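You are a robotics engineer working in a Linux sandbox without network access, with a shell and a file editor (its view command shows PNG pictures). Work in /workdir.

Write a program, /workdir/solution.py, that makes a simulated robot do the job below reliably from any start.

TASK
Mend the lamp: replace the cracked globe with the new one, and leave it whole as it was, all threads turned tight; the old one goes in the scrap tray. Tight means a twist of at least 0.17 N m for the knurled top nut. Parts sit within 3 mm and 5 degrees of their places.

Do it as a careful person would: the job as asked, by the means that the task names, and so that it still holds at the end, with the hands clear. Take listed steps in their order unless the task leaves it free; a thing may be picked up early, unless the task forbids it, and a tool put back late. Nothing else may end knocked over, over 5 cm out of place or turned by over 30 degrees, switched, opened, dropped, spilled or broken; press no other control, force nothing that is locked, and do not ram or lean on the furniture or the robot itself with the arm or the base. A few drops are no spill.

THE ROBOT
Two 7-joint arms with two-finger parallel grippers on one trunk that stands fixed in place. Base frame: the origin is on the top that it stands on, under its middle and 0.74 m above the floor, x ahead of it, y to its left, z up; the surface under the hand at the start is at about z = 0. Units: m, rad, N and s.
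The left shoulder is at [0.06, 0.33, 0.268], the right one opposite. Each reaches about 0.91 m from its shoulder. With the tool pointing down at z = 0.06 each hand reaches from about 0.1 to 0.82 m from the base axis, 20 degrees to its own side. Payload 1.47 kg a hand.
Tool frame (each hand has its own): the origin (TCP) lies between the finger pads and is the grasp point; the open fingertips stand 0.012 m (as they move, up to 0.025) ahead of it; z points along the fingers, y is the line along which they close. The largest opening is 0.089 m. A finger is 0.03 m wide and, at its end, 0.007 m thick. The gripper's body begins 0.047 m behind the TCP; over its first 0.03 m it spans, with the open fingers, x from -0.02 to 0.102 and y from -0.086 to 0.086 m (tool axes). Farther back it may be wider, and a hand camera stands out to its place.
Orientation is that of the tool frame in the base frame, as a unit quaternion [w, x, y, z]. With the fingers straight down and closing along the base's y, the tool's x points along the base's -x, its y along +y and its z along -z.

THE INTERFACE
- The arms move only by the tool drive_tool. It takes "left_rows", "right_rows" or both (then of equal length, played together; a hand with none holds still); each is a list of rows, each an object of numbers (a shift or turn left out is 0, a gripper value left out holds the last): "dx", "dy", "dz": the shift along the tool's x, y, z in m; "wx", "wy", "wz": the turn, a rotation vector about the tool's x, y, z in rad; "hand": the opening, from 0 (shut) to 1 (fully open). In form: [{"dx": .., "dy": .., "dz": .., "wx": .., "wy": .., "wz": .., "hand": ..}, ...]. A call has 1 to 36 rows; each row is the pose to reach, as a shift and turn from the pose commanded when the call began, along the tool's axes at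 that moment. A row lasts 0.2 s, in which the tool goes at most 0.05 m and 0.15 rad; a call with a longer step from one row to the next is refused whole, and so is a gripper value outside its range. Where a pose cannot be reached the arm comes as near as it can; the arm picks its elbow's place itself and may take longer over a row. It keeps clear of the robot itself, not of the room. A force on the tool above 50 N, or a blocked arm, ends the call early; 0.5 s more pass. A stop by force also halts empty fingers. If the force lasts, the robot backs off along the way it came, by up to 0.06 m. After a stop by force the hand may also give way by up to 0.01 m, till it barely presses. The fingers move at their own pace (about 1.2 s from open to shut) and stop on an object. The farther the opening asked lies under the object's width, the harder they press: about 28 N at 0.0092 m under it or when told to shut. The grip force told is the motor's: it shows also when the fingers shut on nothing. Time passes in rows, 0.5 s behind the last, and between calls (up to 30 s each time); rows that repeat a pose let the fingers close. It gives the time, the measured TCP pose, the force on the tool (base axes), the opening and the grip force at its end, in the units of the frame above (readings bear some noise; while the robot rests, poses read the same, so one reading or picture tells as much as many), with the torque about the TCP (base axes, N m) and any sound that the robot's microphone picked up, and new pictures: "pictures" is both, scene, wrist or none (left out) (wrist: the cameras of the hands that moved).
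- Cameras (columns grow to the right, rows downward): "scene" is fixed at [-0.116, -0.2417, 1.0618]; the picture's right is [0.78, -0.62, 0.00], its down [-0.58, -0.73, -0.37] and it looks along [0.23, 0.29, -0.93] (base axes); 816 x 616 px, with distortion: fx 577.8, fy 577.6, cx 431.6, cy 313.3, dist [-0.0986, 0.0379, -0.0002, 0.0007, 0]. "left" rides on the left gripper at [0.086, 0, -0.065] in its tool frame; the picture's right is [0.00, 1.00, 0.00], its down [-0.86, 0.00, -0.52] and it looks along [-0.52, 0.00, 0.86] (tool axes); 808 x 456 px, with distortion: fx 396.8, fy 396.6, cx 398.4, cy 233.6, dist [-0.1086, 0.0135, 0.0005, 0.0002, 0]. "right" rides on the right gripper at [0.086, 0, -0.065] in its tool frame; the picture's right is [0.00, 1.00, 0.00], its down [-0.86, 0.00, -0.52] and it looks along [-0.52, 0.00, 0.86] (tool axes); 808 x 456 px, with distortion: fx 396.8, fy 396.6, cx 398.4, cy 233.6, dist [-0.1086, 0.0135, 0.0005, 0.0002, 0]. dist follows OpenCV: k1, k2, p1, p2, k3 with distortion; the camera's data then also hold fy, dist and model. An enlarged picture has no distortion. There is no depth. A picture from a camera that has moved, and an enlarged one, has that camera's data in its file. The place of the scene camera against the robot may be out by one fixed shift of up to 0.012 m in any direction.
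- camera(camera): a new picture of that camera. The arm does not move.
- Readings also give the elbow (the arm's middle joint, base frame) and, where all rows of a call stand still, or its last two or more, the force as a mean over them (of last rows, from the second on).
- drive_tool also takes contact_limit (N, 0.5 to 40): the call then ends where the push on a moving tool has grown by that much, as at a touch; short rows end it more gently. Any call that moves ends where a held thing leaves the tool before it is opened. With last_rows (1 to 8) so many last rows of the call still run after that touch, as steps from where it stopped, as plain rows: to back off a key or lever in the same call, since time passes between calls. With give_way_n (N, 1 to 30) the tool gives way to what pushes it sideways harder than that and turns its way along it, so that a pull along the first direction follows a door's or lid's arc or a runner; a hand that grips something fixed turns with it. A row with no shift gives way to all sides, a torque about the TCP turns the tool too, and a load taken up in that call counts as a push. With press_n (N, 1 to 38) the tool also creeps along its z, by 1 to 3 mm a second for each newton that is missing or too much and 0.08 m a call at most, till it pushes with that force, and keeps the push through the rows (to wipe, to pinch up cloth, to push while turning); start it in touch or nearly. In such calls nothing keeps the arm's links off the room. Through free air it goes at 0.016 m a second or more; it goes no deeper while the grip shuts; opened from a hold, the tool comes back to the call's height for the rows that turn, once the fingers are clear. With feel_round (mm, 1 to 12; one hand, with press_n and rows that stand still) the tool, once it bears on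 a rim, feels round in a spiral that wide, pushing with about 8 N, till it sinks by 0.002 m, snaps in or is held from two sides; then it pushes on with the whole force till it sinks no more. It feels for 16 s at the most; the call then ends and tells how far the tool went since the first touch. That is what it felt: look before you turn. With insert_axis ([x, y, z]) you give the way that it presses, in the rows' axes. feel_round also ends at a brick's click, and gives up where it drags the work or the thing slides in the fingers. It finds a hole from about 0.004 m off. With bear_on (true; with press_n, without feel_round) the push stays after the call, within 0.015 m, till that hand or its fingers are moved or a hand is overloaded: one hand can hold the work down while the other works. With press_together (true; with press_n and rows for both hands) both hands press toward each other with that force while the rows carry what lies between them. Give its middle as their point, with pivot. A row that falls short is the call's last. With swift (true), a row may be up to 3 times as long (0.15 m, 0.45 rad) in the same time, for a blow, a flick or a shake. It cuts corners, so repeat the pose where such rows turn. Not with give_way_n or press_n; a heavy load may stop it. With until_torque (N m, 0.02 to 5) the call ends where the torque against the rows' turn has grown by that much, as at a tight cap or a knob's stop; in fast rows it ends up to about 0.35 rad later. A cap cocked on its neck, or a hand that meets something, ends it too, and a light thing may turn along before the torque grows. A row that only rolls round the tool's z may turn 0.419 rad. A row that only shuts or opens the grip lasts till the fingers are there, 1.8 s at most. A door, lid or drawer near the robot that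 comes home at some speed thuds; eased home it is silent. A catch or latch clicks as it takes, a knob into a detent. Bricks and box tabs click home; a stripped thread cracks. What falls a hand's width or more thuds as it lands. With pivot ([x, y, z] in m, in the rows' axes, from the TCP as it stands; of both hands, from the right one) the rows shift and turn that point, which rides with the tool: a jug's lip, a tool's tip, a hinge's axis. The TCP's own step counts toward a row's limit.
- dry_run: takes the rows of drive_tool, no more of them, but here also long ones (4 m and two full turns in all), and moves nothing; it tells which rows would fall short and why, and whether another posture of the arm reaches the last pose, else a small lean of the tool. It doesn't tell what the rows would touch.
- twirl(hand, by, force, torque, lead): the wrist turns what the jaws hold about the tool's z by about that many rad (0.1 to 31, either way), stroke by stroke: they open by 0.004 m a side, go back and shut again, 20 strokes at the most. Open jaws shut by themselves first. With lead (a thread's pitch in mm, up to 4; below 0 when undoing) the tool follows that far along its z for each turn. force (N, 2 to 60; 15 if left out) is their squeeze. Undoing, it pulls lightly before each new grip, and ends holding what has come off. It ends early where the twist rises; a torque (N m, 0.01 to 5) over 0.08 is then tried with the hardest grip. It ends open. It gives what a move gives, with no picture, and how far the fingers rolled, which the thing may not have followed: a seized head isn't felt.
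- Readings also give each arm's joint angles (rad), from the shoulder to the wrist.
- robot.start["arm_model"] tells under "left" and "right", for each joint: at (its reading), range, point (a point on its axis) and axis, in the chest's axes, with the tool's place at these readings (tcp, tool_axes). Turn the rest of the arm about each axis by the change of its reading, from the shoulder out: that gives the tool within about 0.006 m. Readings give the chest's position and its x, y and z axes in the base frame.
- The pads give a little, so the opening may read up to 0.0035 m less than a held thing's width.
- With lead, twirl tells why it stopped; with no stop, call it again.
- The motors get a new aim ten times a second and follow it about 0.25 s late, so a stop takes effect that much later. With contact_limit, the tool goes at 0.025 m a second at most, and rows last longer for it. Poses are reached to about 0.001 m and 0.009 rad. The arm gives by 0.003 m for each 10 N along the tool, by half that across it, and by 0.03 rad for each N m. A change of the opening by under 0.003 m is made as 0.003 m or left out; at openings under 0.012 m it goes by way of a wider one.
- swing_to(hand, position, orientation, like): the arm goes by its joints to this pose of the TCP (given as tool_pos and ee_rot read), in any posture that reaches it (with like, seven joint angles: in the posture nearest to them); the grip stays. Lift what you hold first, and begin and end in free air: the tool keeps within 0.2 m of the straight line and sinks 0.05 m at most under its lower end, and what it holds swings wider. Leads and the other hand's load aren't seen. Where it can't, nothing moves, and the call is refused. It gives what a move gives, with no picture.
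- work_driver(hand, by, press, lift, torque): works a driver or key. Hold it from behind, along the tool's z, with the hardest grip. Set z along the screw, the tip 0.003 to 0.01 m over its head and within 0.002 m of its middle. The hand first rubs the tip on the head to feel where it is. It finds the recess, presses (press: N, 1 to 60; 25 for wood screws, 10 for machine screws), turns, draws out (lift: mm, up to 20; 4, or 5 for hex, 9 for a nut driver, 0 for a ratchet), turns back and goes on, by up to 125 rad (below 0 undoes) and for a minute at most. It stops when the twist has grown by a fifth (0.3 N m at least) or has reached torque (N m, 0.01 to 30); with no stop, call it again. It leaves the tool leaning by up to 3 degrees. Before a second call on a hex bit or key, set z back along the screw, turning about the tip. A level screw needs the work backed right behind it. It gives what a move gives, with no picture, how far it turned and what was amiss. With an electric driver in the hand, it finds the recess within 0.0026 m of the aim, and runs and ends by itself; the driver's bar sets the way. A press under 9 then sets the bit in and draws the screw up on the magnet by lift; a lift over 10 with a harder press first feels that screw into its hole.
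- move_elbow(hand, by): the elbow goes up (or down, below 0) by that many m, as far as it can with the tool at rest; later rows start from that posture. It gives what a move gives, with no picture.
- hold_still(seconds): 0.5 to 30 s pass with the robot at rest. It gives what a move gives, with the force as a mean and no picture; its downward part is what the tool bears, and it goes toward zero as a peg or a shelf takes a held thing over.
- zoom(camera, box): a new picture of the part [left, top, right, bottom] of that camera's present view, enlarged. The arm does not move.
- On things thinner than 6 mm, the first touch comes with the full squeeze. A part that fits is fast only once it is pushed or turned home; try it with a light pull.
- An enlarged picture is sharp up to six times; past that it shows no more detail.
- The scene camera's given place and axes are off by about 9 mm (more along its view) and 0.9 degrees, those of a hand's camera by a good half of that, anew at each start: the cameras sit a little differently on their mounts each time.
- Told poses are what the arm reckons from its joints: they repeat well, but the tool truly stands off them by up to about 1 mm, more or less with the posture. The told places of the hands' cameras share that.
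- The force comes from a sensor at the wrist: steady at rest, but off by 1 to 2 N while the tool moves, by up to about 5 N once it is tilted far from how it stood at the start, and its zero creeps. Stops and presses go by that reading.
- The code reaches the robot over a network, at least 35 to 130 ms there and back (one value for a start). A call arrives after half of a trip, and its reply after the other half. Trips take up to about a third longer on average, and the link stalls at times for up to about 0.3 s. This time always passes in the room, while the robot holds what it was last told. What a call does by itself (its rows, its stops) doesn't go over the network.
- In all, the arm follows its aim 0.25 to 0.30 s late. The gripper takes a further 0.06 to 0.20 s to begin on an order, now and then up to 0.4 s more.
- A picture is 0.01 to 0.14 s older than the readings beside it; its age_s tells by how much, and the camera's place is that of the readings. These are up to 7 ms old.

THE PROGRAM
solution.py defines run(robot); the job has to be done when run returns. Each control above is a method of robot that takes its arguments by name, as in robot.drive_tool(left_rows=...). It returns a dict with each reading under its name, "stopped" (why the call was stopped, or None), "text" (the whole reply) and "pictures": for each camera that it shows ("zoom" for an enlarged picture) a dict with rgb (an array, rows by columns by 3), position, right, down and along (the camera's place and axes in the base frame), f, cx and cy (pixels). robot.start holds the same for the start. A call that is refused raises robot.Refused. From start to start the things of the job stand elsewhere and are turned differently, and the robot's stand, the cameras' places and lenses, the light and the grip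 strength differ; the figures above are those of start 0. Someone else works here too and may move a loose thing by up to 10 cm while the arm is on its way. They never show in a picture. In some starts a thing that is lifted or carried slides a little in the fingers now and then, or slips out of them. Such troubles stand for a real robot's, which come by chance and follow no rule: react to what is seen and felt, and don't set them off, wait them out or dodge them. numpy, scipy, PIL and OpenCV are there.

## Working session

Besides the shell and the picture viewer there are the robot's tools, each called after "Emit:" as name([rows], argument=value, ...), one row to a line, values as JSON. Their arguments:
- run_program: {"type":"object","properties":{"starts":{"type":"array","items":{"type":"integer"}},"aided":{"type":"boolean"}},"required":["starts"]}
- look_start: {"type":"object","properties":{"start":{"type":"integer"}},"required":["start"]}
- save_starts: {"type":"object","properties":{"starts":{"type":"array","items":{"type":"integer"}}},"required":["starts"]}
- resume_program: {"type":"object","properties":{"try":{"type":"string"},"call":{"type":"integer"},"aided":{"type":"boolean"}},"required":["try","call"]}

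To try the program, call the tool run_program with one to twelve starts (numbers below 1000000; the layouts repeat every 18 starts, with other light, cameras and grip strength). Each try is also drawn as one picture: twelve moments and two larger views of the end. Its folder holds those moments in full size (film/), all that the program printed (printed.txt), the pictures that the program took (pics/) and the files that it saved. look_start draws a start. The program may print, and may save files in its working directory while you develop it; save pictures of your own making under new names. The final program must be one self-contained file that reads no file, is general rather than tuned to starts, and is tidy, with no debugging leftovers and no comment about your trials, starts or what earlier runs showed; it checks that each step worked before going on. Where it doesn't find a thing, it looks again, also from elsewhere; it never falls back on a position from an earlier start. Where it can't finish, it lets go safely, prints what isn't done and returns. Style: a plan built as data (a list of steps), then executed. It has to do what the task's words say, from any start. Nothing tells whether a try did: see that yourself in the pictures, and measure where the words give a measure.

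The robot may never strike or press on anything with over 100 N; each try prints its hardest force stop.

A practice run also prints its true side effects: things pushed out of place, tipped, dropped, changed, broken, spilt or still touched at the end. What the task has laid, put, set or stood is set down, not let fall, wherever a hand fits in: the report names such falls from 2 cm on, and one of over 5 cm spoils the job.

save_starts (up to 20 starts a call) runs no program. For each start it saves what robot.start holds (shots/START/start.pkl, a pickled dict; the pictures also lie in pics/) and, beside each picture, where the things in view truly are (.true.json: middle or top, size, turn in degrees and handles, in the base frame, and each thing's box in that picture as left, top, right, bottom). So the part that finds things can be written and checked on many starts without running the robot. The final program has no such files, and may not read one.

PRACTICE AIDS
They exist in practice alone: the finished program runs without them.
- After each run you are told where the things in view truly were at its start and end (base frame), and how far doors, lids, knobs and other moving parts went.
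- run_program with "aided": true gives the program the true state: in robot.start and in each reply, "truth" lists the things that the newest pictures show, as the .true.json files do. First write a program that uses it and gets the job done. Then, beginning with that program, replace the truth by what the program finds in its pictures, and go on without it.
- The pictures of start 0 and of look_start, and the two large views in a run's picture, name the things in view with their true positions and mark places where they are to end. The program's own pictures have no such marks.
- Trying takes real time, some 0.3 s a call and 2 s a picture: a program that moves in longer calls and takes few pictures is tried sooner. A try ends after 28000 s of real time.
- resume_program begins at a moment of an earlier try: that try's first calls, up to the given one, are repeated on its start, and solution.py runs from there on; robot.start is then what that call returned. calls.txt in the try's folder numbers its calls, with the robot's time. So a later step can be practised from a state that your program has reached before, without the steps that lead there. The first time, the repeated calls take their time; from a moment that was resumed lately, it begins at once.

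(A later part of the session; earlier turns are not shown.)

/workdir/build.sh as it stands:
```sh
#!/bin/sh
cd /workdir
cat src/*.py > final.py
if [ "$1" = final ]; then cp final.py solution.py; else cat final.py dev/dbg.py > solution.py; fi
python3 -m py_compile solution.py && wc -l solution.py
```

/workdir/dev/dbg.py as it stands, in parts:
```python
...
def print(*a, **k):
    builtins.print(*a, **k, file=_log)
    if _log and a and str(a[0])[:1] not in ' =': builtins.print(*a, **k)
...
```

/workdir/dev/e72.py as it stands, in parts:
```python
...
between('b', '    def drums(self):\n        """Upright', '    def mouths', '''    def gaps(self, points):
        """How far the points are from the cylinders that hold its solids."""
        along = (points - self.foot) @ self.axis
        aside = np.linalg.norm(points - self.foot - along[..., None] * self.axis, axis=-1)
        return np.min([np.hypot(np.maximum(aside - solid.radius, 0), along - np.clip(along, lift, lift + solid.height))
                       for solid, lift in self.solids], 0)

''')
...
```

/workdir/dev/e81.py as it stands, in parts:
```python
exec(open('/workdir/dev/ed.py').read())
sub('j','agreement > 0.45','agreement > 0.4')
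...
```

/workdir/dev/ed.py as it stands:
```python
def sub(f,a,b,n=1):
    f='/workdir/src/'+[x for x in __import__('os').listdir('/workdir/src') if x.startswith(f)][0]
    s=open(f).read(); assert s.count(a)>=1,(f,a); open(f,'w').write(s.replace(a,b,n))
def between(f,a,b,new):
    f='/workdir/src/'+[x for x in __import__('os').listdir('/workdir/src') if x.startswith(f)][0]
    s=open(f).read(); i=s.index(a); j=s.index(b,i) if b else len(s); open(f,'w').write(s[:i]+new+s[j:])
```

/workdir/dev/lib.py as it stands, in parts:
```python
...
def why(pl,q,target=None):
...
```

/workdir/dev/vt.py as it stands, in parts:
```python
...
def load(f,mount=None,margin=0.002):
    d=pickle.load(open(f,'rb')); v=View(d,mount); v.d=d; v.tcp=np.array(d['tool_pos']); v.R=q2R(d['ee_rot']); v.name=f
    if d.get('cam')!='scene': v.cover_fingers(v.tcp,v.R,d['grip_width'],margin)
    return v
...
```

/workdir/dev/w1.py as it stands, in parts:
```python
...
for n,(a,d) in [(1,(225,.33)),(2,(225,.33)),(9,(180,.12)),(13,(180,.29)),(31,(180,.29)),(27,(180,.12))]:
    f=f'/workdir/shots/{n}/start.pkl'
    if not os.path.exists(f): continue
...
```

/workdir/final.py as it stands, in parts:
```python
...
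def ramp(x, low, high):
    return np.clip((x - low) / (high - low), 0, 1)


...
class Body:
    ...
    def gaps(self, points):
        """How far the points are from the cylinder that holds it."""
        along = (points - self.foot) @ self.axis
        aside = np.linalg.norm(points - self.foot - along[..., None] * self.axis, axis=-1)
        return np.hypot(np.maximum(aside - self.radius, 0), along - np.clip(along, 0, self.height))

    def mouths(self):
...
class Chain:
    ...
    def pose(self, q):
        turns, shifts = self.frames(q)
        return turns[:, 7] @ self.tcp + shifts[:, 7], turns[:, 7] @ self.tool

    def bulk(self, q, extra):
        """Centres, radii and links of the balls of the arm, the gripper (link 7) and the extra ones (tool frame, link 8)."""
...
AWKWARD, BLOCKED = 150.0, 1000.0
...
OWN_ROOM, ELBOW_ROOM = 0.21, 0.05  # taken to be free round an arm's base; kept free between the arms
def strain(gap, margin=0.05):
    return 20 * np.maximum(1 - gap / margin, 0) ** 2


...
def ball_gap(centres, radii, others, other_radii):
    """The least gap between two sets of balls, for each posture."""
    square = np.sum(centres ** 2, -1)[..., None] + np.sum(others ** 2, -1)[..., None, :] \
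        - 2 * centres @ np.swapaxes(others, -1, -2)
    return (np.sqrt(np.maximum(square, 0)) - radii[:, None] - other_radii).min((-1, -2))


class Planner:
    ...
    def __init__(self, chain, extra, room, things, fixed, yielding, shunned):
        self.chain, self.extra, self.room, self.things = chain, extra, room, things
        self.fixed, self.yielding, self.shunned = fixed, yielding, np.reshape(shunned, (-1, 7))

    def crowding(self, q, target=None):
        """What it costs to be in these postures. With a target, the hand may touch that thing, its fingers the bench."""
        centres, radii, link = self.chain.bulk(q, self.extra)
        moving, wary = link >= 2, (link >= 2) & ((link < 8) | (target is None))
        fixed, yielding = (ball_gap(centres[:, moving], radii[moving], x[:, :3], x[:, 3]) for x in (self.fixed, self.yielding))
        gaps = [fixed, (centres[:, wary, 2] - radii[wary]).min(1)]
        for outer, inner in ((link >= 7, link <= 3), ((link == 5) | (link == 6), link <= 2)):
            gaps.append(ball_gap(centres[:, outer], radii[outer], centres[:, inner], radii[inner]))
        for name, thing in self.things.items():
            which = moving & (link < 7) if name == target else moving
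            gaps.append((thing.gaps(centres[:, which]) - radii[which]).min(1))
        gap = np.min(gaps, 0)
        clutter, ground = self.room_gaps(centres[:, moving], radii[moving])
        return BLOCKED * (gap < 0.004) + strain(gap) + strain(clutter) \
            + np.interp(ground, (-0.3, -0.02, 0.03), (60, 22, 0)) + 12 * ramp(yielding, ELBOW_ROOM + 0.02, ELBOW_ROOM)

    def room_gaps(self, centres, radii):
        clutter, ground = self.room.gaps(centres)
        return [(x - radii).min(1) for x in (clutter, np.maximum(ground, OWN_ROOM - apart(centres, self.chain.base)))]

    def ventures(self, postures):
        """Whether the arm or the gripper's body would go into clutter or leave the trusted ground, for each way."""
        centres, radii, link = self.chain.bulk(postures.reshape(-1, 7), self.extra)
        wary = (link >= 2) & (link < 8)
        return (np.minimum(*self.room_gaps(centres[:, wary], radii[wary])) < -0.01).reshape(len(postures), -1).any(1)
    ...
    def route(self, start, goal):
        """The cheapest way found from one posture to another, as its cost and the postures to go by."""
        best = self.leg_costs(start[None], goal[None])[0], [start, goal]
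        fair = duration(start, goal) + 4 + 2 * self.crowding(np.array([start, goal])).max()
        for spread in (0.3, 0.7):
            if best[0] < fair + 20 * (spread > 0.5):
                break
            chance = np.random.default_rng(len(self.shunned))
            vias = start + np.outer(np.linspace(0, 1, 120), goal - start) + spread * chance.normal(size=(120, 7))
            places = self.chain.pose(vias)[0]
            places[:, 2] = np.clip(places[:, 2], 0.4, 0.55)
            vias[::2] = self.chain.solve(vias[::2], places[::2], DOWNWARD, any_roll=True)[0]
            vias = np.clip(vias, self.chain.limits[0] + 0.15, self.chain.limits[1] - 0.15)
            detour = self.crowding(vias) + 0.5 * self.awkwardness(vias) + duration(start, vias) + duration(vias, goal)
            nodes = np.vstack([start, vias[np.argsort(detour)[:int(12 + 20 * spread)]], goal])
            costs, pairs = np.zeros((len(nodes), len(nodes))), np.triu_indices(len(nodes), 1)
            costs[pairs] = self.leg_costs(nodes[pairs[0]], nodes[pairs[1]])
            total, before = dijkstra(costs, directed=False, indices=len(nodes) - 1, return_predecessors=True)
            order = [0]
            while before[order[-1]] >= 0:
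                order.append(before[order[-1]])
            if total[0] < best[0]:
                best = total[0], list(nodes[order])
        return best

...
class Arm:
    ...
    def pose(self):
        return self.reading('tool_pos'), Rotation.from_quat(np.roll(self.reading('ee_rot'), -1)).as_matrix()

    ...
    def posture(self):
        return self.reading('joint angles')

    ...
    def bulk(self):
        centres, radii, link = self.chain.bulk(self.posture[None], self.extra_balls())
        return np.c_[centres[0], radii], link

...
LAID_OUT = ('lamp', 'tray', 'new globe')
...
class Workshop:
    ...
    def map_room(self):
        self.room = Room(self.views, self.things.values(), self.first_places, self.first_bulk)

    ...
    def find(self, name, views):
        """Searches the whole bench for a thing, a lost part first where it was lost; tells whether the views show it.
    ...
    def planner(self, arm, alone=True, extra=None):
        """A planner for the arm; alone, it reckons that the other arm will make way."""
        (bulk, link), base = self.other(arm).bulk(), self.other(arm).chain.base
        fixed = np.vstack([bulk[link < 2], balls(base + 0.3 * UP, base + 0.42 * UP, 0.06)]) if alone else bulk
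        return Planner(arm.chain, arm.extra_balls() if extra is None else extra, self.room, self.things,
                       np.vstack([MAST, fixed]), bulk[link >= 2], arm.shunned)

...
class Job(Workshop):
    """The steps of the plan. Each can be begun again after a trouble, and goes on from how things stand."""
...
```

View /workdir/runs/050_start103/film.png

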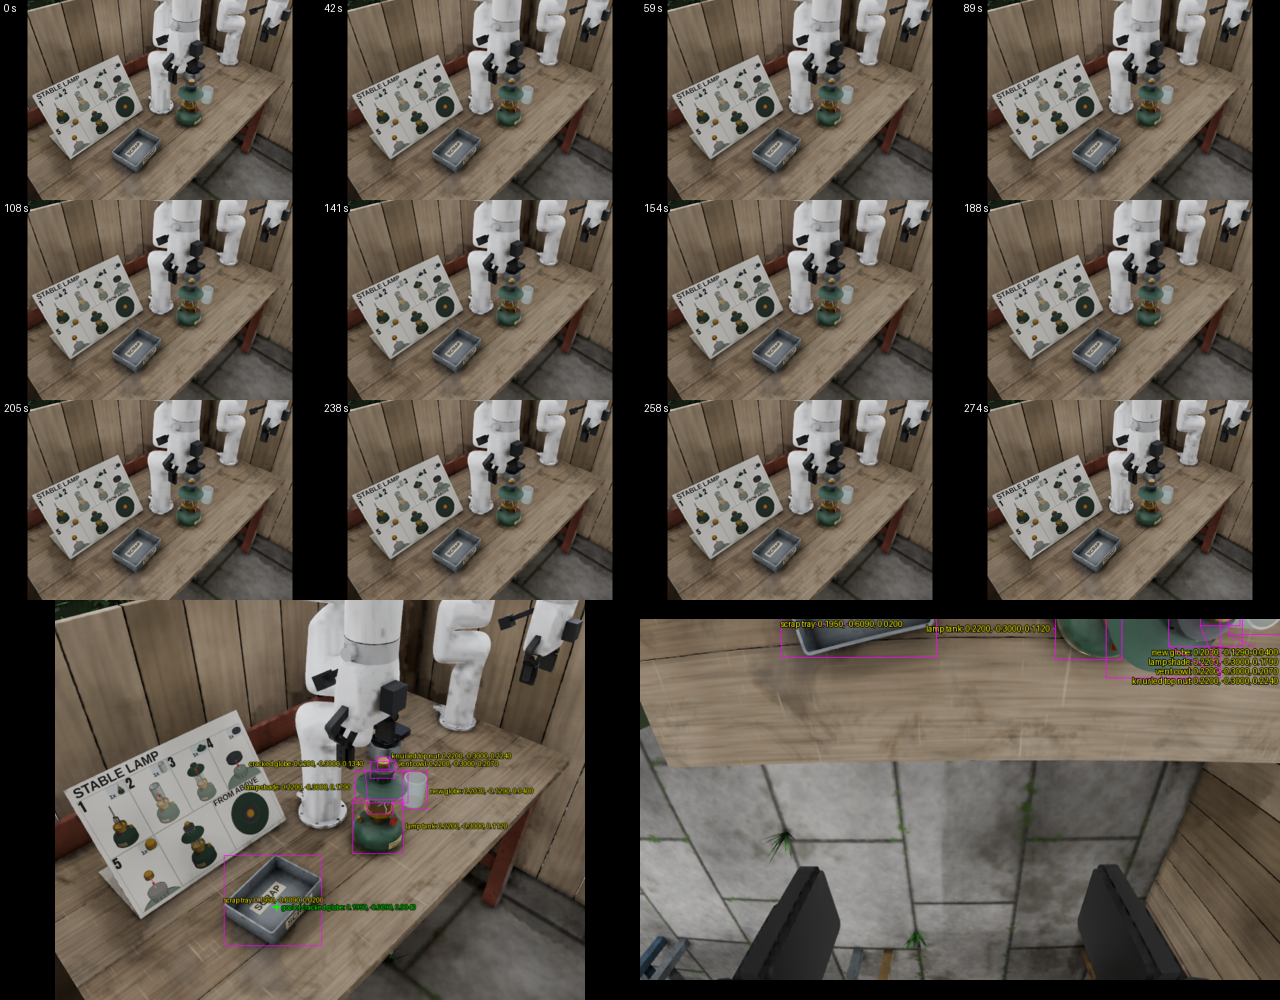

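```bash
cd /workdir; ls runs/050_start103 shots | head -60; head -3 runs/050_start103/calls.txt; cat dev/sim.py | head -80
```

```text
runs/050_start103:
calls.txt
film
film.png
log.txt
pics
printed.txt
solution.py
view_000.pkl
view_001.pkl
view_002.pkl

shots:
0
1
10
1000
1001
1002
1003
1004
1005
1006
1007
1008
1009
1010
1011
1012
1013
1014
1015
1016
1017
1018
1019
1020
1021
1022
1023
1024
1025
1026
1027
1028
1029
1030
1031
1032
1033
1034
1035
1036
1037
1038
1039
1040
1041
1042
1043
1 20.1 s swing_to
2 42.1 s swing_to
3 58.8 s swing_to
"""Kinematic dry run of the plan: python3 dev/sim.py START... (start pictures only)"""
import copy
exec(open('/workdir/dev/lib.py').read())
np.set_printoptions(precision=2, suppress=True, linewidth=200)
LAY={**{k:'A' for k in (0,3,10,16,17)},**{k:'B' for k in (1,2,4,6,7,8,11,14,15)},5:'C',9:'D',12:'E',13:'F'}
WALL={'A':(0,.63),'C':(0,.63),'B':(225,.33),'D':(180,.12),'E':(180,.44),'F':(180,.29)}
SIDE=dict(A=.9,B=.4,C=1.,D=1.15,E=1.,F=.55)
V='-v' in sys.argv
class Fake:
    class Refused(Exception): pass
    def __init__(s,n,job):
        T=[t for f in glob.glob(f'/workdir/shots/{n%18}/**/*.true.json',recursive=True) for t in (lambda j:j if isinstance(j,list) else j['things'])(json.load(open(f))) if t['name']=='lamp leaflet']; s.leaf=9; s.P=None
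        T=T or {12:[dict(yaw=93,centre=[-.196,.009])],13:[dict(yaw=92,centre=[-.076,-.629])]}.get(n%18)
        if T:
            t=T[0]; u,w=np.meshgrid(np.linspace(-.21,.21,30),np.linspace(0,1,20)); u,w=u.ravel(),w.ravel()
            s.P=np.vstack([np.c_[u,-.0965+.193*w,.265*w],np.c_[u*.3,.0965+0*w,.265*w]])@turned(np.radians(t['yaw'])*UP).T+[*t['centre'][:2],0]
        s.t=0; s.wall=9; s.L=LAY[n%18]; s.gap=9; s.log=[]
        s.ch={a.side:a.chain for a in job.arms}; s.q={a.side:a.posture for a in job.arms}; s.w={k:.089 for k in s.ch}
    def go(s,k,q):
        line=np.linspace(s.q[k],q,12); c,r,l=s.ch[k].bulk(line,finger_balls(.05)); a,d=WALL[s.L]
        w=np.minimum(d+.1-c[:,l>=2]@[np.cos(np.radians(a)),np.sin(np.radians(a)),0],SIDE[s.L]-c[:,l>=2]@[np.sin(np.radians(a)),-np.cos(np.radians(a)),0])-r[l>=2]; s.wall=min(s.wall,w.min())
        if V and w.min()<.02: i,j=np.unravel_index(w.argmin(),w.shape); print('       WALL',w.min().round(3),'at',i,'link',l[l>=2][j],c[i,l>=2][j],line[i])
        if s.P is not None: g=ball_gap(c[:,l>=2],r[l>=2],s.P,0); s.leaf=min(s.leaf,g.min()); V and g.min()<.02 and print('       LEAF',g.round(3))
        o='left' if k=='right' else 'right'; c2,r2,_=s.ch[o].bulk(s.q[o][None],finger_balls(.05)); g=ball_gap(c[:,l>=2],r[l>=2],c2[0],r2); s.gap=min(s.gap,g.min())
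        if V and g.min()<.02: print('       ARMS',g.round(3))
        s.t+=abs(q-s.q[k]).max()*1.3+.6; s.q[k]=q
    def rep(s):
        out={'stopped':None,'fingers rolled':40.}
        for k in s.ch:
            p,a=s.ch[k].pose(s.q[k][None]); out.update({k+'_tool_pos':p[0],k+'_ee_rot':np.roll(Rotation.from_matrix(a[0]).as_quat(),1),k+'_joint angles':s.q[k],k+'_grip_width':s.w[k]})
        return out
    def swing_to(s,hand,position,orientation,like):
        s.go(hand,np.array(like)); s.log.append(hand[0])
        if V: print('     swing',hand,np.array(position),np.array(like))
        return s.rep()
    def drive_tool(s,left_rows=None,right_rows=None,**o):
        k='left' if left_rows else 'right'; p,a=s.ch[k].pose(s.q[k][None]); q=s.q[k][None]
        for row in left_rows or right_rows:
            m=np.array([row[x] for x in ROW_KEYS]); q,ok=s.ch[k].solve(q,p+a[0]@m[:3],a@turned(m[3:]),rounds=8)
        s.go(k,q[0]); s.w[k]=max(row['hand']*.089,.04); return s.rep()
    def twirl(s,hand,**o):
        r=s.rep(); r['stopped']='come off'; r[hand+'_gripper_force']=28; return r
_look=Workshop.look
Workshop.look=lambda s,c,focus=None,picture=None: _look(s,c,focus,picture) if picture else None
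def _sight(s,arm,name,view=None): s.mounts.setdefault(arm.side,None)
Job.sight=_sight; Job.see_load=lambda *a:None; Job.set_scene_camera=lambda s:None; Arm.shut_on=lambda a,n:(setattr(a,'gripped',n),a.set_jaws(0.)); Arm.has_lost=False; Job.shows_on_lamp=lambda *a:True; Job.comes_free=lambda s,a,w=0:w>0 or s.undone>37.9 and sys._getframe(1).f_code.co_name=='unscrew'
Job.part_on_lamp=lambda s,v,n: part_at(n,s.things['lamp'].foot+PARTS[n].seat*UP)
Job.lower_load=lambda s,a,f,e:(s.bring_load(a,f),0.)[1]
Job.wrench=lambda s,st,e:(s.rise(s.reach_nut(np.sign(st))),[0.3 if st>0 else 0]*3)[1]
for n in ('check_spot','watch'): setattr(Job,n,lambda *a,**k:None)
fit=lambda v,b,*a,**k:(b,None,1.)
_travel=Job.travel
def travel(s,st):
    r=s.robot; r.log.append(f'|{st.cost:.0f}')
    if V: print('   travel',st.arm.side,st.cost,st.arm.load)
    _travel(s,st)
Job.travel=travel
_so=Job.stand_on
def so(s,arm,foot): s.robot.log.append(f'@{arm.load[-4:]}({foot[0]*100:.0f},{foot[1]*100:.0f})'); _so(s,arm,foot)
Job.stand_on=so

if os.environ.get('NOH'): Planner.hindrance=lambda *a:0
import resource
for N in [int(a) for a in sys.argv[1:] if a!='-v']:
    job=state(sorted(glob.glob(f'/workdir/runs/0??_start{N}/state_1_call*.pkl'))[-1])
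    r=Fake(N,job); t=time.process_time(); print(f'--- {N} {r.L}')
    job.robot=r
    for a in job.arms: a.robot=r
    job.views=[]
    Job.__new__=lambda c,*a: job if a else object.__new__(c); Job.__init__=lambda s,r:None
    for k,v in dict(globals().get('FRESH',{})).items(): setattr(job,k,copy.deepcopy(v))
    if PLAN[0][1] is Job.survey: del PLAN[0]
    run(r)
    print(f'  sim {r.t:.0f} cpu {time.process_time()-t:.0f} MB {resource.getrusage(0).ru_maxrss//1024} wall {r.wall:.3f} arms {r.gap:.3f} leaf {r.leaf:.3f}',''.join(r.log),flush=True)
```

Emit:
save_starts(starts=[103,121,139,157,175,193,211,229,247,265,120,138,156,174,192,113,131,149,167,185])

```text
shots/103: start.pkl, pics/000_scene.true.json, pics/000_right.true.json, pics/000_left.true.json
shots/121: start.pkl, pics/000_scene.true.json, pics/000_right.true.json, pics/000_left.true.json
shots/139: start.pkl, pics/000_scene.true.json, pics/000_right.true.json, pics/000_left.true.json
shots/157: start.pkl, pics/000_scene.true.json, pics/000_right.true.json, pics/000_left.true.json
shots/175: start.pkl, pics/000_scene.true.json, pics/000_right.true.json, pics/000_left.true.json
shots/193: start.pkl, pics/000_scene.true.json, pics/000_right.true.json, pics/000_left.true.json
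shots/211: start.pkl, pics/000_scene.true.json, pics/000_right.true.json, pics/000_left.true.json
shots/229: start.pkl, pics/000_scene.true.json, pics/000_right.true.json, pics/000_left.true.json
shots/247: start.pkl, pics/000_scene.true.json, pics/000_right.true.json, pics/000_left.true.json
shots/265: start.pkl, pics/000_scene.true.json, pics/000_right.true.json, pics/000_left.true.json
shots/120: start.pkl, pics/000_scene.true.json, pics/000_right.true.json, pics/000_left.true.json
shots/138: start.pkl, pics/000_scene.true.json, pics/000_right.true.json, pics/000_left.true.json
shots/156: start.pkl, pics/000_scene.true.json, pics/000_right.true.json, pics/000_left.true.json
shots/174: start.pkl, pics/000_scene.true.json, pics/000_right.true.json, pics/000_left.true.json
shots/192: start.pkl, pics/000_scene.true.json, pics/000_right.true.json, pics/000_left.true.json
shots/113: start.pkl, pics/000_scene.true.json, pics/000_right.true.json, pics/000_left.true.json
shots/131: start.pkl, pics/000_scene.true.json, pics/000_right.true.json, pics/000_left.true.json
shots/149: start.pkl, pics/000_scene.true.json, pics/000_right.true.json, pics/000_left.true.json
shots/167: start.pkl, pics/000_scene.true.json, pics/000_right.true.json, pics/000_left.true.json
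shots/185: start.pkl, pics/000_scene.true.json, pics/000_right.true.json, pics/000_left.true.json
```

```bash
cd /workdir; cat > dev/t88.py <<'EOF'
exec(open('/workdir/dev/lib.py').read())
np.set_printoptions(precision=3, suppress=True, linewidth=200)
class R: pass
for n in sys.argv[1:]:
    r=R(); r.start=pickle.load(open(f'/workdir/shots/{n}/start.pkl','rb'))
    job=Job(r)
    for name in LAID_OUT: job.find(name,job.views)
    job.map_room()
    print(n,{k:v.foot[:2] for k,v in job.things.items()})
    for a in job.arms:
        pl=job.planner(a,alone=False); print('  ',a.side,a.pose[0],a.posture,pl.crowding(a.posture[None]),why(pl,a.posture[None]))
EOF
python3 dev/t88.py 103 121 139 157 120 138 113; ls shots | wc -l; python3 - <<'EOF'
import pickle,glob
for f in sorted(glob.glob('/workdir/shots/*/start.pkl'),key=lambda f:(int(f.split('/')[-2])%18,f)):
    s=pickle.load(open(f,'rb')); n=int(f.split('/')[-2])
    if min(s['left_tool_pos'][2],s['right_tool_pos'][2])<0.36: print(n,n%18,s['left_tool_pos'],s['right_tool_pos'])
EOF
```

```text
103 {'lamp': array([ 0.195, -0.273]), 'tray': array([ 0.177, -0.591]), 'new globe': array([ 0.189, -0.099])}
   left [ 0.392 -0.006  0.396] [ 0.679  0.007  0.115  1.55  -0.002  1.583 -2.349] [0.] fixed=199(s0 L2) bench=218(s0 L2) self7=306(s0 L7) self5=265(s0 L5) lamp=270(s0 L8) tray=564(s0 L8) new globe=348(s0 L8) clutter=275(s0 L8) ground=56(s0 L2) awk=0
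   right [ 0.323 -0.488  0.397] [-0.942 -0.569  0.265  2.051  0.143  1.646  2.433] [1031.273] fixed=180(s0 L3) bench=218(s0 L2) self7=218(s0 L8) self5=222(s0 L5) lamp=-13(s0 L2) tray=268(s0 L2) new globe=202(s0 L2) clutter=130(s0 L2) ground=34(s0 L4) awk=0
121 {'lamp': array([ 0.207, -0.303]), 'tray': array([ 0.183, -0.615]), 'new globe': array([ 0.177, -0.129])}
   left [ 0.391 -0.017  0.383] [ 0.679  0.024  0.131  1.569 -0.003  1.548 -2.33 ] [0.] fixed=199(s0 L2) bench=218(s0 L2) self7=313(s0 L7) self5=264(s0 L5) lamp=270(s0 L8) tray=567(s0 L8) new globe=345(s0 L8) clutter=126(s0 L8) ground=56(s0 L2) awk=0
   right [ 0.187 -0.71   0.435] [-1.19  -0.201 -0.049  1.656 -0.009  1.686  1.901] [1030.677] fixed=249(s0 L2) bench=218(s0 L2) self7=284(s0 L7) self5=258(s0 L5) lamp=-12(s0 L2) tray=273(s0 L2) new globe=190(s0 L2) clutter=157(s0 L2) ground=50(s0 L4) awk=0
139 {'lamp': array([ 0.195, -0.315]), 'tray': array([ 0.195, -0.591]), 'new globe': array([ 0.201, -0.117])}
   left [ 0.317 -0.049  0.409] [ 0.981 -0.031 -0.005  1.553  0.     1.618 -2.166] [0.] fixed=178(s0 L7) bench=218(s0 L2) self7=305(s0 L7) self5=265(s0 L5) lamp=246(s0 L8) tray=540(s0 L8) new globe=328(s0 L8) clutter=247(s0 L8) ground=39(s0 L2) awk=0
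   right [ 0.321 -0.4    0.384] [-0.826 -0.735  0.333  2.168  0.223  1.679  2.592] [1025.603] fixed=141(s0 L3) bench=218(s0 L2) self7=179(s0 L8) self5=209(s0 L5) lamp=-6(s0 L2) tray=273(s0 L2) new globe=191(s0 L2) clutter=216(s0 L8) ground=29(s0 L4) awk=0
157 {'lamp': array([ 0.219, -0.291]), 'tray': array([ 0.201, -0.609]), 'new globe': array([ 0.219, -0.129])}
   left [ 0.386 -0.064  0.492] [ 0.887  0.407 -0.016  0.698  0.007  2.037 -2.264] [0.] fixed=188(s0 L2) bench=218(s0 L2) self7=233(s0 L7) self5=290(s0 L5) lamp=305(s0 L8) tray=601(s0 L8) new globe=421(s0 L8) clutter=374(s0 L8) ground=45(s0 L2) awk=10
   right [ 0.186 -0.71   0.473] [-1.192 -0.148 -0.051  1.487 -0.007  1.803  1.899] [1024.696] fixed=259(s0 L2) bench=218(s0 L2) self7=263(s0 L7) self5=269(s0 L5) lamp=-6(s0 L2) tray=269(s0 L2) new globe=199(s0 L2) clutter=114(s0 L2) ground=53(s0 L4) awk=0
120 {'lamp': array([0.063, 0.153]), 'new globe': array([0.177, 0.183])}
   left [0.293 0.358 0.404] [-0.904 -0.876  0.38   2.145  0.298  1.827  2.564] [3.223] fixed=103(s0 L3) bench=218(s0 L2) self7=154(s0 L8) self5=209(s0 L5) lamp=30(s0 L2) new globe=156(s0 L2) clutter=72(s0 L8) ground=30(s0 L2) awk=0
   right [0.318 0.042 0.405] [ 0.885 -0.052  0.077  1.592  0.003  1.604 -2.18 ] [0.] fixed=144(s0 L7) bench=218(s0 L2) self7=308(s0 L7) self5=262(s0 L5) lamp=249(s0 L8) new globe=339(s0 L8) clutter=62(s0 L8) ground=41(s0 L2) awk=0
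138 {'lamp': array([0.069, 0.153]), 'tray': array([ 0.153, -0.081]), 'new globe': array([0.165, 0.171])}
   left [0.273 0.28  0.462] [ 1.121 -0.845 -0.363  1.937 -0.298  1.998 -2.396] [1.83] fixed=112(s0 L7) bench=218(s0 L2) self7=220(s0 L8) self5=241(s0 L5) lamp=59(s0 L2) tray=320(s0 L2) new globe=215(s0 L2) clutter=96(s0 L2) ground=23(s0 L2) awk=0
   right [0.321 0.003 0.482] [ 0.78  -0.054  0.12   1.358  0.007  1.838 -2.238] [0.] fixed=112(s0 L7) bench=218(s0 L2) self7=269(s0 L7) self5=275(s0 L5) lamp=310(s0 L8) tray=203(s0 L2) new globe=421(s0 L8) clutter=113(s0 L2) ground=46(s0 L2) awk=1
113 {'lamp': array([ 0.153, -0.141]), 'tray': array([0.231, 0.153]), 'new globe': array([ 0.003, -0.207])}
   left [ 0.319 -0.032  0.406] [ 0.635 -0.082  0.295  1.616  0.023  1.604 -2.211] [0.] fixed=198(s0 L2) bench=218(s0 L2) self7=309(s0 L7) self5=260(s0 L5) lamp=194(s0 L8) tray=224(s0 L2) new globe=433(s0 L2) clutter=192(s0 L8) ground=63(s0 L2) awk=0
   right [ 0.367 -0.449  0.45 ] [-1.091 -0.487  0.469  1.789  0.22   1.789  2.52 ] [0.] fixed=194(s0 L3) bench=218(s0 L2) self7=240(s0 L7) self5=244(s0 L5) lamp=51(s0 L2) tray=378(s0 L2) new globe=175(s0 L2) clutter=257(s0 L2) ground=73(s0 L7) awk=0
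116
```

```bash
cd /workdir; cat > /tmp/e.py <<'EOF'
exec(open('/workdir/dev/ed.py').read())
sub('b','''        """How far the points are from the cylinder that holds it."""
        along = (points - self.foot) @ self.axis
        aside = np.linalg.norm(points - self.foot - along[..., None] * self.axis, axis=-1)
        return np.hypot(np.maximum(aside - self.radius, 0), along - np.clip(along, 0, self.height))
''','''        """How far the points are from the cylinders that hold its solids."""
        along = (points - self.foot) @ self.axis
        aside = np.linalg.norm(points - self.foot - along[..., None] * self.axis, axis=-1)
        return np.min([np.hypot(np.maximum(aside - solid.radius, 0), along - np.clip(along, lift, lift + solid.height))
                       for solid, lift in self.solids], 0)
''')
between('g','''        self.fixed, self.yielding, self.shunned = fixed''','''    def room_gaps(''','''        self.fixed, self.yielding, self.shunned = fixed, yielding, np.reshape(shunned, (-1, 7))
        self.least_gap = 0.004

    def solid_gaps(self, centres, radii, link, target=None):
        """How near the arm is to the robot, the bench and the things.
        With a target, the hand may touch that thing, and its fingers the bench."""
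        moving, wary = link >= 2, (link >= 2) & ((link < 8) | (target is None))
        gaps = [ball_gap(centres[:, moving], radii[moving], self.fixed[:, :3], self.fixed[:, 3]),
                (centres[:, wary, 2] - radii[wary]).min(1)]
        for outer, inner in ((link >= 7, link <= 3), ((link == 5) | (link == 6), link <= 2)):
            gaps.append(ball_gap(centres[:, outer], radii[outer], centres[:, inner], radii[inner]))
        for name, thing in self.things.items():
            which = moving & (link < 7) if name == target else moving
            gaps.append((thing.gaps(centres[:, which]) - radii[which]).min(1))
        return np.min(gaps, 0)

    def crowding(self, q, target=None):
        """What it costs to be in these postures."""
        centres, radii, link = self.chain.bulk(q, self.extra)
        gap, centres, radii = self.solid_gaps(centres, radii, link, target), centres[:, link >= 2], radii[link >= 2]
        clutter, ground = self.room_gaps(centres, radii)
        yielding = ball_gap(centres, radii, self.yielding[:, :3], self.yielding[:, 3])
        return BLOCKED * (gap < self.least_gap) + strain(gap) + strain(clutter) \\
            + np.interp(ground, (-0.3, -0.02, 0.03), (60, 22, 0)) + 12 * ramp(yielding, ELBOW_ROOM + 0.02, ELBOW_ROOM)

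''')
sub('g','''        """The cheapest way found from one posture to another, as its cost and the postures to go by."""
''','''        """The cheapest way found from one posture to another, as its cost and the postures to go by.
        An arm that begins too near to something may get out by ways that are no nearer."""
        self.least_gap = min(self.least_gap, self.solid_gaps(*self.chain.bulk(start[None], self.extra))[0] - 0.002)
''')
EOF
python3 /tmp/e.py; ./build.sh; python3 dev/t88.py 103 121; grep -n -B14 -A12 "fell short" runs/050_start88/log.txt | cut -c1-260
```

```text
2045 solution.py
103 {'lamp': array([ 0.195, -0.273]), 'tray': array([ 0.177, -0.591]), 'new globe': array([ 0.189, -0.099])}
   left [ 0.392 -0.006  0.396] [ 0.679  0.007  0.115  1.55  -0.002  1.583 -2.349] [0.] fixed=199(s0 L2) bench=218(s0 L2) self7=306(s0 L7) self5=265(s0 L5) lamp=291(s0 L8) tray=564(s0 L8) new globe=348(s0 L8) clutter=275(s0 L8) ground=56(s0 L2) awk=0
   right [ 0.323 -0.488  0.397] [-0.942 -0.569  0.265  2.051  0.143  1.646  2.433] [7.493] fixed=180(s0 L3) bench=218(s0 L2) self7=218(s0 L8) self5=222(s0 L5) lamp=19(s0 L2) tray=268(s0 L2) new globe=202(s0 L2) clutter=130(s0 L2) ground=34(s0 L4) awk=0
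121 {'lamp': array([ 0.207, -0.303]), 'tray': array([ 0.183, -0.615]), 'new globe': array([ 0.177, -0.129])}
   left [ 0.391 -0.017  0.383] [ 0.679  0.024  0.131  1.569 -0.003  1.548 -2.33 ] [0.] fixed=199(s0 L2) bench=218(s0 L2) self7=313(s0 L7) self5=264(s0 L5) lamp=289(s0 L8) tray=567(s0 L8) new globe=345(s0 L8) clutter=126(s0 L8) ground=56(s0 L2) awk=0
   right [ 0.187 -0.71   0.435] [-1.19  -0.201 -0.049  1.656 -0.009  1.686  1.901] [7.322] fixed=249(s0 L2) bench=218(s0 L2) self7=284(s0 L7) self5=258(s0 L5) lamp=20(s0 L2) tray=273(s0 L2) new globe=190(s0 L2) clutter=157(s0 L2) ground=50(s0 L4) awk=0
314-==== step 6 fit the new globe at call 226
315- take left cost 25.5 new globe
316- travel left cost 25.5
317- go_round right 
318-  #227 t420 r swing  p[387.7 133.6 399.4] e[-1.0 1.2 -0.6] r[-2 -0 1] w88.9/0 F[0.3 0.2 0.4] T0.02 q[1.18 0.43 -0.35 0.99 0.15 1.74 -2.33] like[1.21 0.44 -0.42 0.99 0.17 1.74 -2.35]
319-  #228 t423 r swing  p[269.4 -141.9 467.9] e[-0.2 0.3 -0.4] r[-4 -2 -3] w88.9/0 F[0.1 0.2 0.6] T0.00 q[1.73 -0.69 -0.51 1.80 -0.34 1.94 -2.00] like[1.78 -0.71 -0.53 1.80 -0.36 1.95 -1.97]
320-  #229 t425 r swing  p[79.5 -159.0 550.8] e[-0.7 -0.4 0.8] r[4 0 -1] w88.9/0 F[0.4 0.3 0.3] T0.01 q[2.34 -0.73 -0.27 1.57 -0.24 2.26 -2.17] like[2.40 -0.74 -0.29 1.57 -0.25 2.27 -2.13]
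321-  #230 t427 r swing  p[-146.6 -140.5 549.8] e[-0.0 0.4 -0.2] r[-3 3 -2] w88.9/0 F[0.3 0.2 0.4] T0.02 q[2.34 -0.36 0.03 1.42 0.02 2.09 -2.32] like[2.40 -0.37 -0.00 1.42 0.00 2.09 -2.30]
322-  #231 t428 l swing  p[53.3 -208.4 339.4] e[0.8 0.1 -0.6] r[2 1 6] w68.0/0 F[0.3 -0.5 -0.1] T0.00 q[1.81 0.23 -0.27 1.45 0.06 1.48 2.47]
323-  #232 camera {'camera': 'left'}
324-    fit new v[28] foot[57.5 -204.4 0.0] d[5.0 4.1 0.0] tilt[-0 -0] found 0.99
325-  #233 camera {'camera': 'left'}
326-    fit new v[29] foot[57.4 -204.4 0.0] d[-0.1 0.0 0.0] tilt[-0 -0] found 0.98
327-  #234 t430 l rows6 wz-0.00  p[55.5 -205.8 200.2] e[-1.9 -1.4 80.2] r[0 0 1] w88.9/0 F[0.3 -0.7 0.7] T0.00 q[1.79 0.25 -0.23 1.82 0.06 1.08 2.46] left hand out of reach, approached as far as the arm can: row 4 (row 4: the arm would meet the other arm; shor
328:fit the new globe: the left arm fell short
329- recover
330-  #235 t432 l rows4 wz0.00  p[55.1 -205.6 339.5] e[-0.4 0.2 -0.5] r[0 0 0] w88.9/0 F[0.5 -0.4 -0.2] T-0.01 q[1.76 0.21 -0.21 1.47 0.04 1.47 2.47]
331- take left cost 21.0 new globe
332- travel left cost 21.0
333-  #236 t437 l swing  p[107.4 41.0 400.9] e[0.2 0.6 0.9] r[0 0 -3] w88.9/0 F[0.2 -0.2 0.7] T0.00 q[1.33 -0.58 0.05 2.07 0.03 1.66 2.13] like[1.41 -0.58 -0.00 2.07 -0.00 1.65 2.17]
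334-  #237 t439 l swing  p[57.5 -204.6 259.9] e[0.1 -0.2 -0.1] r[4 -0 -1] w88.9/0 F[0.3 -0.4 0.7] T0.00 q[1.41 0.21 0.19 1.70 -0.04 1.25 2.38]
335-  #238 camera {'camera': 'left'}
336-    fit new v[30] foot[57.6 -204.8 0.0] d[0.3 -0.3 0.0] tilt[-0 -0] found 1.00
337-  #239 t441 l rows4 wz-0.00  p[57.8 -205.0 120.3] e[0.2 -0.2 0.3] r[1 -2 -1] w88.9/0 F[0.2 -0.2 0.5] T0.00 q[1.40 0.34 0.19 1.93 -0.08 0.88 2.40]
338-  #240 camera {'camera': 'left'}
339-    fit new v[31] foot[58.0 -205.3 0.0] d[0.4 -0.5 0.0] tilt[-0 -0] found 0.88
340-  #241 t443 l rows7 wz-0.00 {'contact': 5} p[57.6 -205.4 88.6] e[-0.4 -0.1 0.6] r[1 -2 -1] w88.9/0 F[0.2 -0.3 0.5] T0.01 q[1.41 0.40 0.18 1.95 -0.10 0.80 2.42]
```

```bash
cd /workdir; grep -n -B10 -A12 "another posture" runs/050_start90/log.txt | cut -c1-260;  grep -n -B16 -A36 "could not make way" runs/050_start102/log.txt | cut -c1-260
```

```text
287-  #212 t371 r rows1 wz0.00  p[229.3 235.4 92.4] e[-0.2 0.2 -0.1] r[-1 4 -0] w88.4/0 F[0.0 -0.3 0.0] T-0.02 q[1.33 0.55 -0.06 1.69 0.04 0.90 -2.40]
288-  #213 t374 r rows7 wz-0.00  p[229.2 235.4 340.0] e[-0.3 0.2 -0.0] r[1 2 -1] w88.4/0 F[0.1 -0.3 -0.1] T-0.02 q[1.31 0.43 -0.05 1.14 0.03 1.56 -2.39]
289-  #214 camera {'camera': 'right'}
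290-    fit old v[25] foot[228.6 234.7 4.0] d[-0.3 -0.8 -0.0] tilt[-0 0] found 0.82
291-==== step 6 fit the new globe at call 214
292- take left cost 23.2 new globe
293- travel left cost 23.2
294- go_round right 
295-  #215 t382 r swing  p[357.4 -261.5 550.0] e[-0.3 -0.7 0.0] r[6 1 2] w88.4/0 F[-0.4 -1.0 0.0] T-0.02 q[0.60 -0.30 -0.25 1.36 -0.08 2.08 -2.49]
296-  #216 t387 r swing  p[64.4 -221.7 550.3] e[0.1 -0.1 0.3] r[-1 -2 -4] w88.4/0 F[0.1 -0.3 -0.3] T-0.01 q[1.26 -0.80 0.06 1.63 0.05 2.30 2.14] like[2.90 -0.92 -0.21 1.59 -0.26 2.44 -2.90]
297:fit the new globe: the right arm took another posture than planned
298- recover
299- take left cost 22.2 new globe
300- travel left cost 22.2
301- go_round right 
302-  #217 t393 r swing  p[-147.0 -141.2 550.3] e[-0.5 -0.5 0.3] r[-0 0 3] w88.4/0 F[0.0 -0.4 -0.3] T-0.02 q[2.31 -0.36 0.05 1.42 0.02 2.09 2.11] like[2.40 -0.37 -0.00 1.42 -0.00 2.09 2.14]
303-  #218 t396 l swing  p[233.3 40.8 512.5] e[-0.6 0.2 0.5] r[1 2 -0] w67.9/0 F[0.1 0.0 0.1] T0.00 q[1.28 -0.29 -0.18 1.48 -0.05 1.94 0.49] like[1.34 -0.29 -0.22 1.49 -0.07 1.94 0.51]
304-  #219 t399 l swing  p[260.6 -68.9 400.2] e[0.1 -0.5 0.2] r[2 0 2] w67.9/0 F[0.1 0.0 0.4] T0.00 q[1.40 -0.08 -0.27 1.63 -0.02 1.59 -1.54] like[1.56 -0.09 -0.43 1.64 -0.04 1.59 -1.53]
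305-  #220 t401 l swing  p[52.4 -196.5 340.2] e[-0.1 -0.0 0.2] r[2 -1 1] w67.9/0 F[0.1 0.6 0.0] T-0.01 q[1.68 0.17 -0.11 1.51 0.02 1.46 -2.38]
306-  #221 camera {'camera': 'left'}
307-    fit new v[26] foot[55.3 -192.4 0.0] d[2.8 4.1 0.0] tilt[0 -0] found 1.00
308-  #222 camera {'camera': 'left'}
309-    fit new v[27] foot[55.2 -192.5 0.0] d[-0.1 -0.1 0.0] tilt[0 -0] found 1.00
294-  #218 camera {'camera': 'right'}
295-    fit new v[25] foot[49.3 130.2 245.1] d[0.1 0.0 -0.6] tilt[-1 -3] found 0.82
296-    fit new v[25] foot[49.4 130.3 245.1] d[0.2 0.0 -0.6] tilt[-3 -5] found 0.82
297-    fit lamp v[25] foot[69.4 150.1 0.0] d[-0.2 0.1 0.0] tilt[0 -0] found 0.86
298-  #219 t404 r rows1 wz0.00  p[69.7 150.3 331.7] e[0.4 0.2 -0.2] r[2 1 2] w57.7/27 F[-0.2 0.2 -1.1] T0.01 q[1.20 0.00 0.35 1.74 0.00 1.40 0.78] <new [70 151 284] y110 t0>
299-  #220 t410 r rows28 wz0.00 {'contact': 5} p[69.4 150.1 195.4] e[0.1 0.0 -0.0] r[2 1 2] w57.7/27 F[-0.3 0.2 -1.0] T0.01 q[1.19 0.07 0.36 2.06 -0.03 1.01 0.81] <new [70 150 148] y110 t0>
300-  #221 t412 r rows12 wz-0.00 {'contact': 3.5} p[69.4 150.5 181.9] e[0.1 0.4 10.5] r[2 1 2] w57.7/28 F[-0.5 0.4 -0.1] T0.02 q[1.19 0.09 0.37 2.08 -0.04 0.98 0.81] STOP stopped in row 9 (right hand): the force on the tool changed by as much as was asked; the
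301-  #222 t414 r rows1 wz0.00  p[69.4 150.5 181.8] e[0.1 0.4 -0.1] r[2 1 0] w88.9/0 F[-0.4 0.2 -0.3] T0.01 q[1.19 0.09 0.37 2.08 -0.04 0.98 0.81]
302-  #223 t415 r rows4 wz0.00  p[69.8 149.5 339.3] e[0.5 -0.6 -0.7] r[3 -1 0] w88.9/0 F[-0.2 0.2 -0.9] T0.01 q[1.17 0.00 0.38 1.72 0.00 1.42 0.78]
303-==== step 7 put the shade back at call 223
304- take right cost 33.1 shade
305- travel right cost 33.1
306- go_round left 
307- go_round left 
308- go_round right 
309-  #224 t428 r swing  p[317.6 42.1 453.5] e[0.2 0.1 0.0] r[2 -2 -0] w88.9/0 F[-0.3 0.3 -0.5] T0.01 q[0.83 0.00 0.14 1.38 -0.00 1.75 -2.17]
310:put the shade back: the left arm could not make way
311- recover
312- take right cost 39.8 shade
313- travel right cost 39.8
314- go_round left 
315-  #225 t435 l swing  p[163.7 372.0 650.7] e[0.4 -0.1 -0.1] r[0 2 2] w88.9/0 F[-0.3 0.5 0.3] T-0.03 q[-2.51 -0.64 0.09 0.85 0.53 2.80 2.20]
316-  #226 t440 l swing  p[157.5 102.3 575.8] e[0.2 -0.0 -0.1] r[1 1 4] w88.9/0 F[0.4 0.2 0.6] T-0.01 q[1.01 -0.40 0.05 1.35 0.09 2.18 2.24] like[1.09 -0.40 0.01 1.35 0.07 2.18 2.26]
317-  #227 t441 l swing  p[51.8 50.1 550.1] e[-0.1 -0.4 0.1] r[-2 -1 2] w88.9/0 F[-0.1 0.3 0.5] T-0.02 q[1.51 -0.37 0.06 1.42 0.02 2.09 2.24] like[1.60 -0.37 -0.00 1.42 -0.00 2.09 2.27]
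318-  #228 t444 r swing  p[216.0 300.7 259.8] e[0.6 0.3 -0.2] r[-2 1 -1] w88.9/0 F[0.1 -0.2 -0.2] T0.02 q[1.12 0.71 0.39 0.98 -0.25 1.50 -0.85]
319-  #229 camera {'camera': 'right'}
320-    fit shade v[26] foot[216.8 300.4 0.0] d[1.4 0.0 0.0] tilt[-0 0] found 0.92
321-  #230 t446 r rows5 wz-0.00  p[216.3 300.3 83.1] e[-0.5 -0.1 0.1] r[-2 1 0] w67.9/0 F[-0.4 0.0 -0.9] T0.01 q[1.07 0.81 0.37 1.34 -0.30 1.05 -0.81]
322-  #231 camera {'camera': 'right'}
323-    fit shade v[27] foot[215.6 299.9 -0.0] d[-1.2 -0.5 -0.0] tilt[0 -0] found 0.72
324-  #232 t448 r rows7 wz0.00 {'contact': 5} p[215.9 300.2 53.0] e[0.3 0.3 0.3] r[-2 1 0] w67.9/0 F[-0.3 0.1 -0.2] T0.01 q[1.08 0.84 0.36 1.36 -0.32 0.99 -0.80]
325-  #233 t450 r rows1 wz0.00  p[215.8 300.1 52.7] e[0.2 0.2 0.0] r[-2 1 0] w43.7/28 F[-0.2 0.2 -0.1] T-0.01 q[1.08 0.84 0.36 1.36 -0.32 0.99 -0.80]
326-  #234 t452 r rows7 wz0.00  p[215.5 299.4 298.3] e[-0.1 -0.5 -1.7] r[-6 1 0] w43.7/27 F[0.1 0.2 -2.2] T0.01 q[1.16 0.76 0.40 0.77 -0.27 1.65 -0.87] <shade [216 299 267] y-168 t0>
327- travel right cost 29.5
328- go_round left 
329-  #235 t457 l swing  p[-179.3 317.9 550.0] e[-0.2 1.5 -0.0] r[-10 -1 -7] w88.9/0 F[-0.4 0.1 0.5] T-0.03 q[1.62 -0.75 0.52 1.45 0.46 2.31 2.17] like[1.53 -0.77 0.51 1.44 0.50 2.34 2.11] <shade [216 300 269] y-168 t0>
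330-  #236 t460 l swing  p[-300.1 114.0 549.8] e[-0.5 0.2 -0.2] r[-1 4 -1] w88.9/0 F[-0.1 0.0 0.7] T0.00 q[2.58 0.14 0.03 0.88 -0.00 2.12 2.24]
331-  #237 t462 r swing  p[247.2 -114.9 399.6] e[0.2 -0.1 -0.4] r[-0 4 -6] w43.7/27 F[-0.2 0.0 -1.0] T0.01 q[0.46 -0.64 0.24 2.08 0.15 1.68 0.45] <shade [247 -115 369] y73 t0>
332-   REFUSED swing_to it found no way there; nothing moved
333-  #237 t462 r swing  p[247.2 -114.9 399.6] e[177.8 -265.0 59.6] r[-1 4 -189] w43.7/27 F[-0.2 0.0 -1.0] T0.01 q[0.46 -0.64 0.24 2.08 0.15 1.68 0.45] like[0.66 0.01 0.90 1.71 -0.01 1.42 1.15] <shade [247 -115 369] y73 t0>
334-  #238 t464 r swing  p[202.6 28.9 367.3] e[0.2 -1.1 0.0] r[-3 -0 -3] w43.7/27 F[0.0 -0.1 -1.4] T-0.01 q[0.54 -0.32 0.58 1.90 0.07 1.56 0.80] <shade [205 26 337] y78 t6>
335-   REFUSED swing_to it found no way there; nothing moved
336-  #238 t464 r swing  p[202.6 28.9 367.3] e[133.2 -121.2 27.3] r[-81 -72 -112] w43.7/27 F[0.0 -0.1 -1.4] T-0.01 q[0.54 -0.32 0.58 1.90 0.07 1.56 0.80] like[0.66 0.01 0.90 1.71 -0.01 1.42 1.15] <shade [205 26 337] y78 t6>
337-  #239 t465 r swing  p[145.8 96.4 349.7] e[0.2 -0.2 -0.1] r[-3 -2 1] w43.7/27 F[-0.1 0.1 -0.9] T0.01 q[0.59 -0.15 0.75 1.81 0.03 1.49 0.97] <shade [148 95 319] y81 t5>
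338-   REFUSED swing_to it found no way there; nothing moved
339-  #239 t465 r swing  p[145.8 96.4 349.7] e[76.4 -53.7 9.7] r[-55 -62 -51] w43.7/27 F[-0.1 0.1 -0.9] T0.01 q[0.59 -0.15 0.75 1.81 0.03 1.49 0.97] like[0.66 0.01 0.90 1.71 -0.01 1.42 1.15] <shade [148 95 319] y81 t5>
340-  #240 t466 r swing  p[109.8 124.6 343.7] e[0.3 -0.8 0.2] r[3 -1 2] w43.7/27 F[-0.4 0.3 -1.4] T0.00 q[0.63 -0.08 0.82 1.76 0.02 1.45 1.06] <shade [111 124 313] y83 t3>
341-   REFUSED swing_to it found no way there; nothing moved
342-  #240 t466 r swing  p[109.8 124.6 343.7] e[40.4 -25.5 3.7] r[-25 -38 -23] w43.7/27 F[-0.4 0.3 -1.4] T0.00 q[0.63 -0.08 0.82 1.76 0.02 1.45 1.06] like[0.66 0.01 0.90 1.71 -0.01 1.42 1.15] <shade [111 124 313] y83 t3>
343-put the shade back: the right arm refused a move: it found no way there; nothing moved
344- recover
345- travel right cost 13.2
346- go_round left 
```

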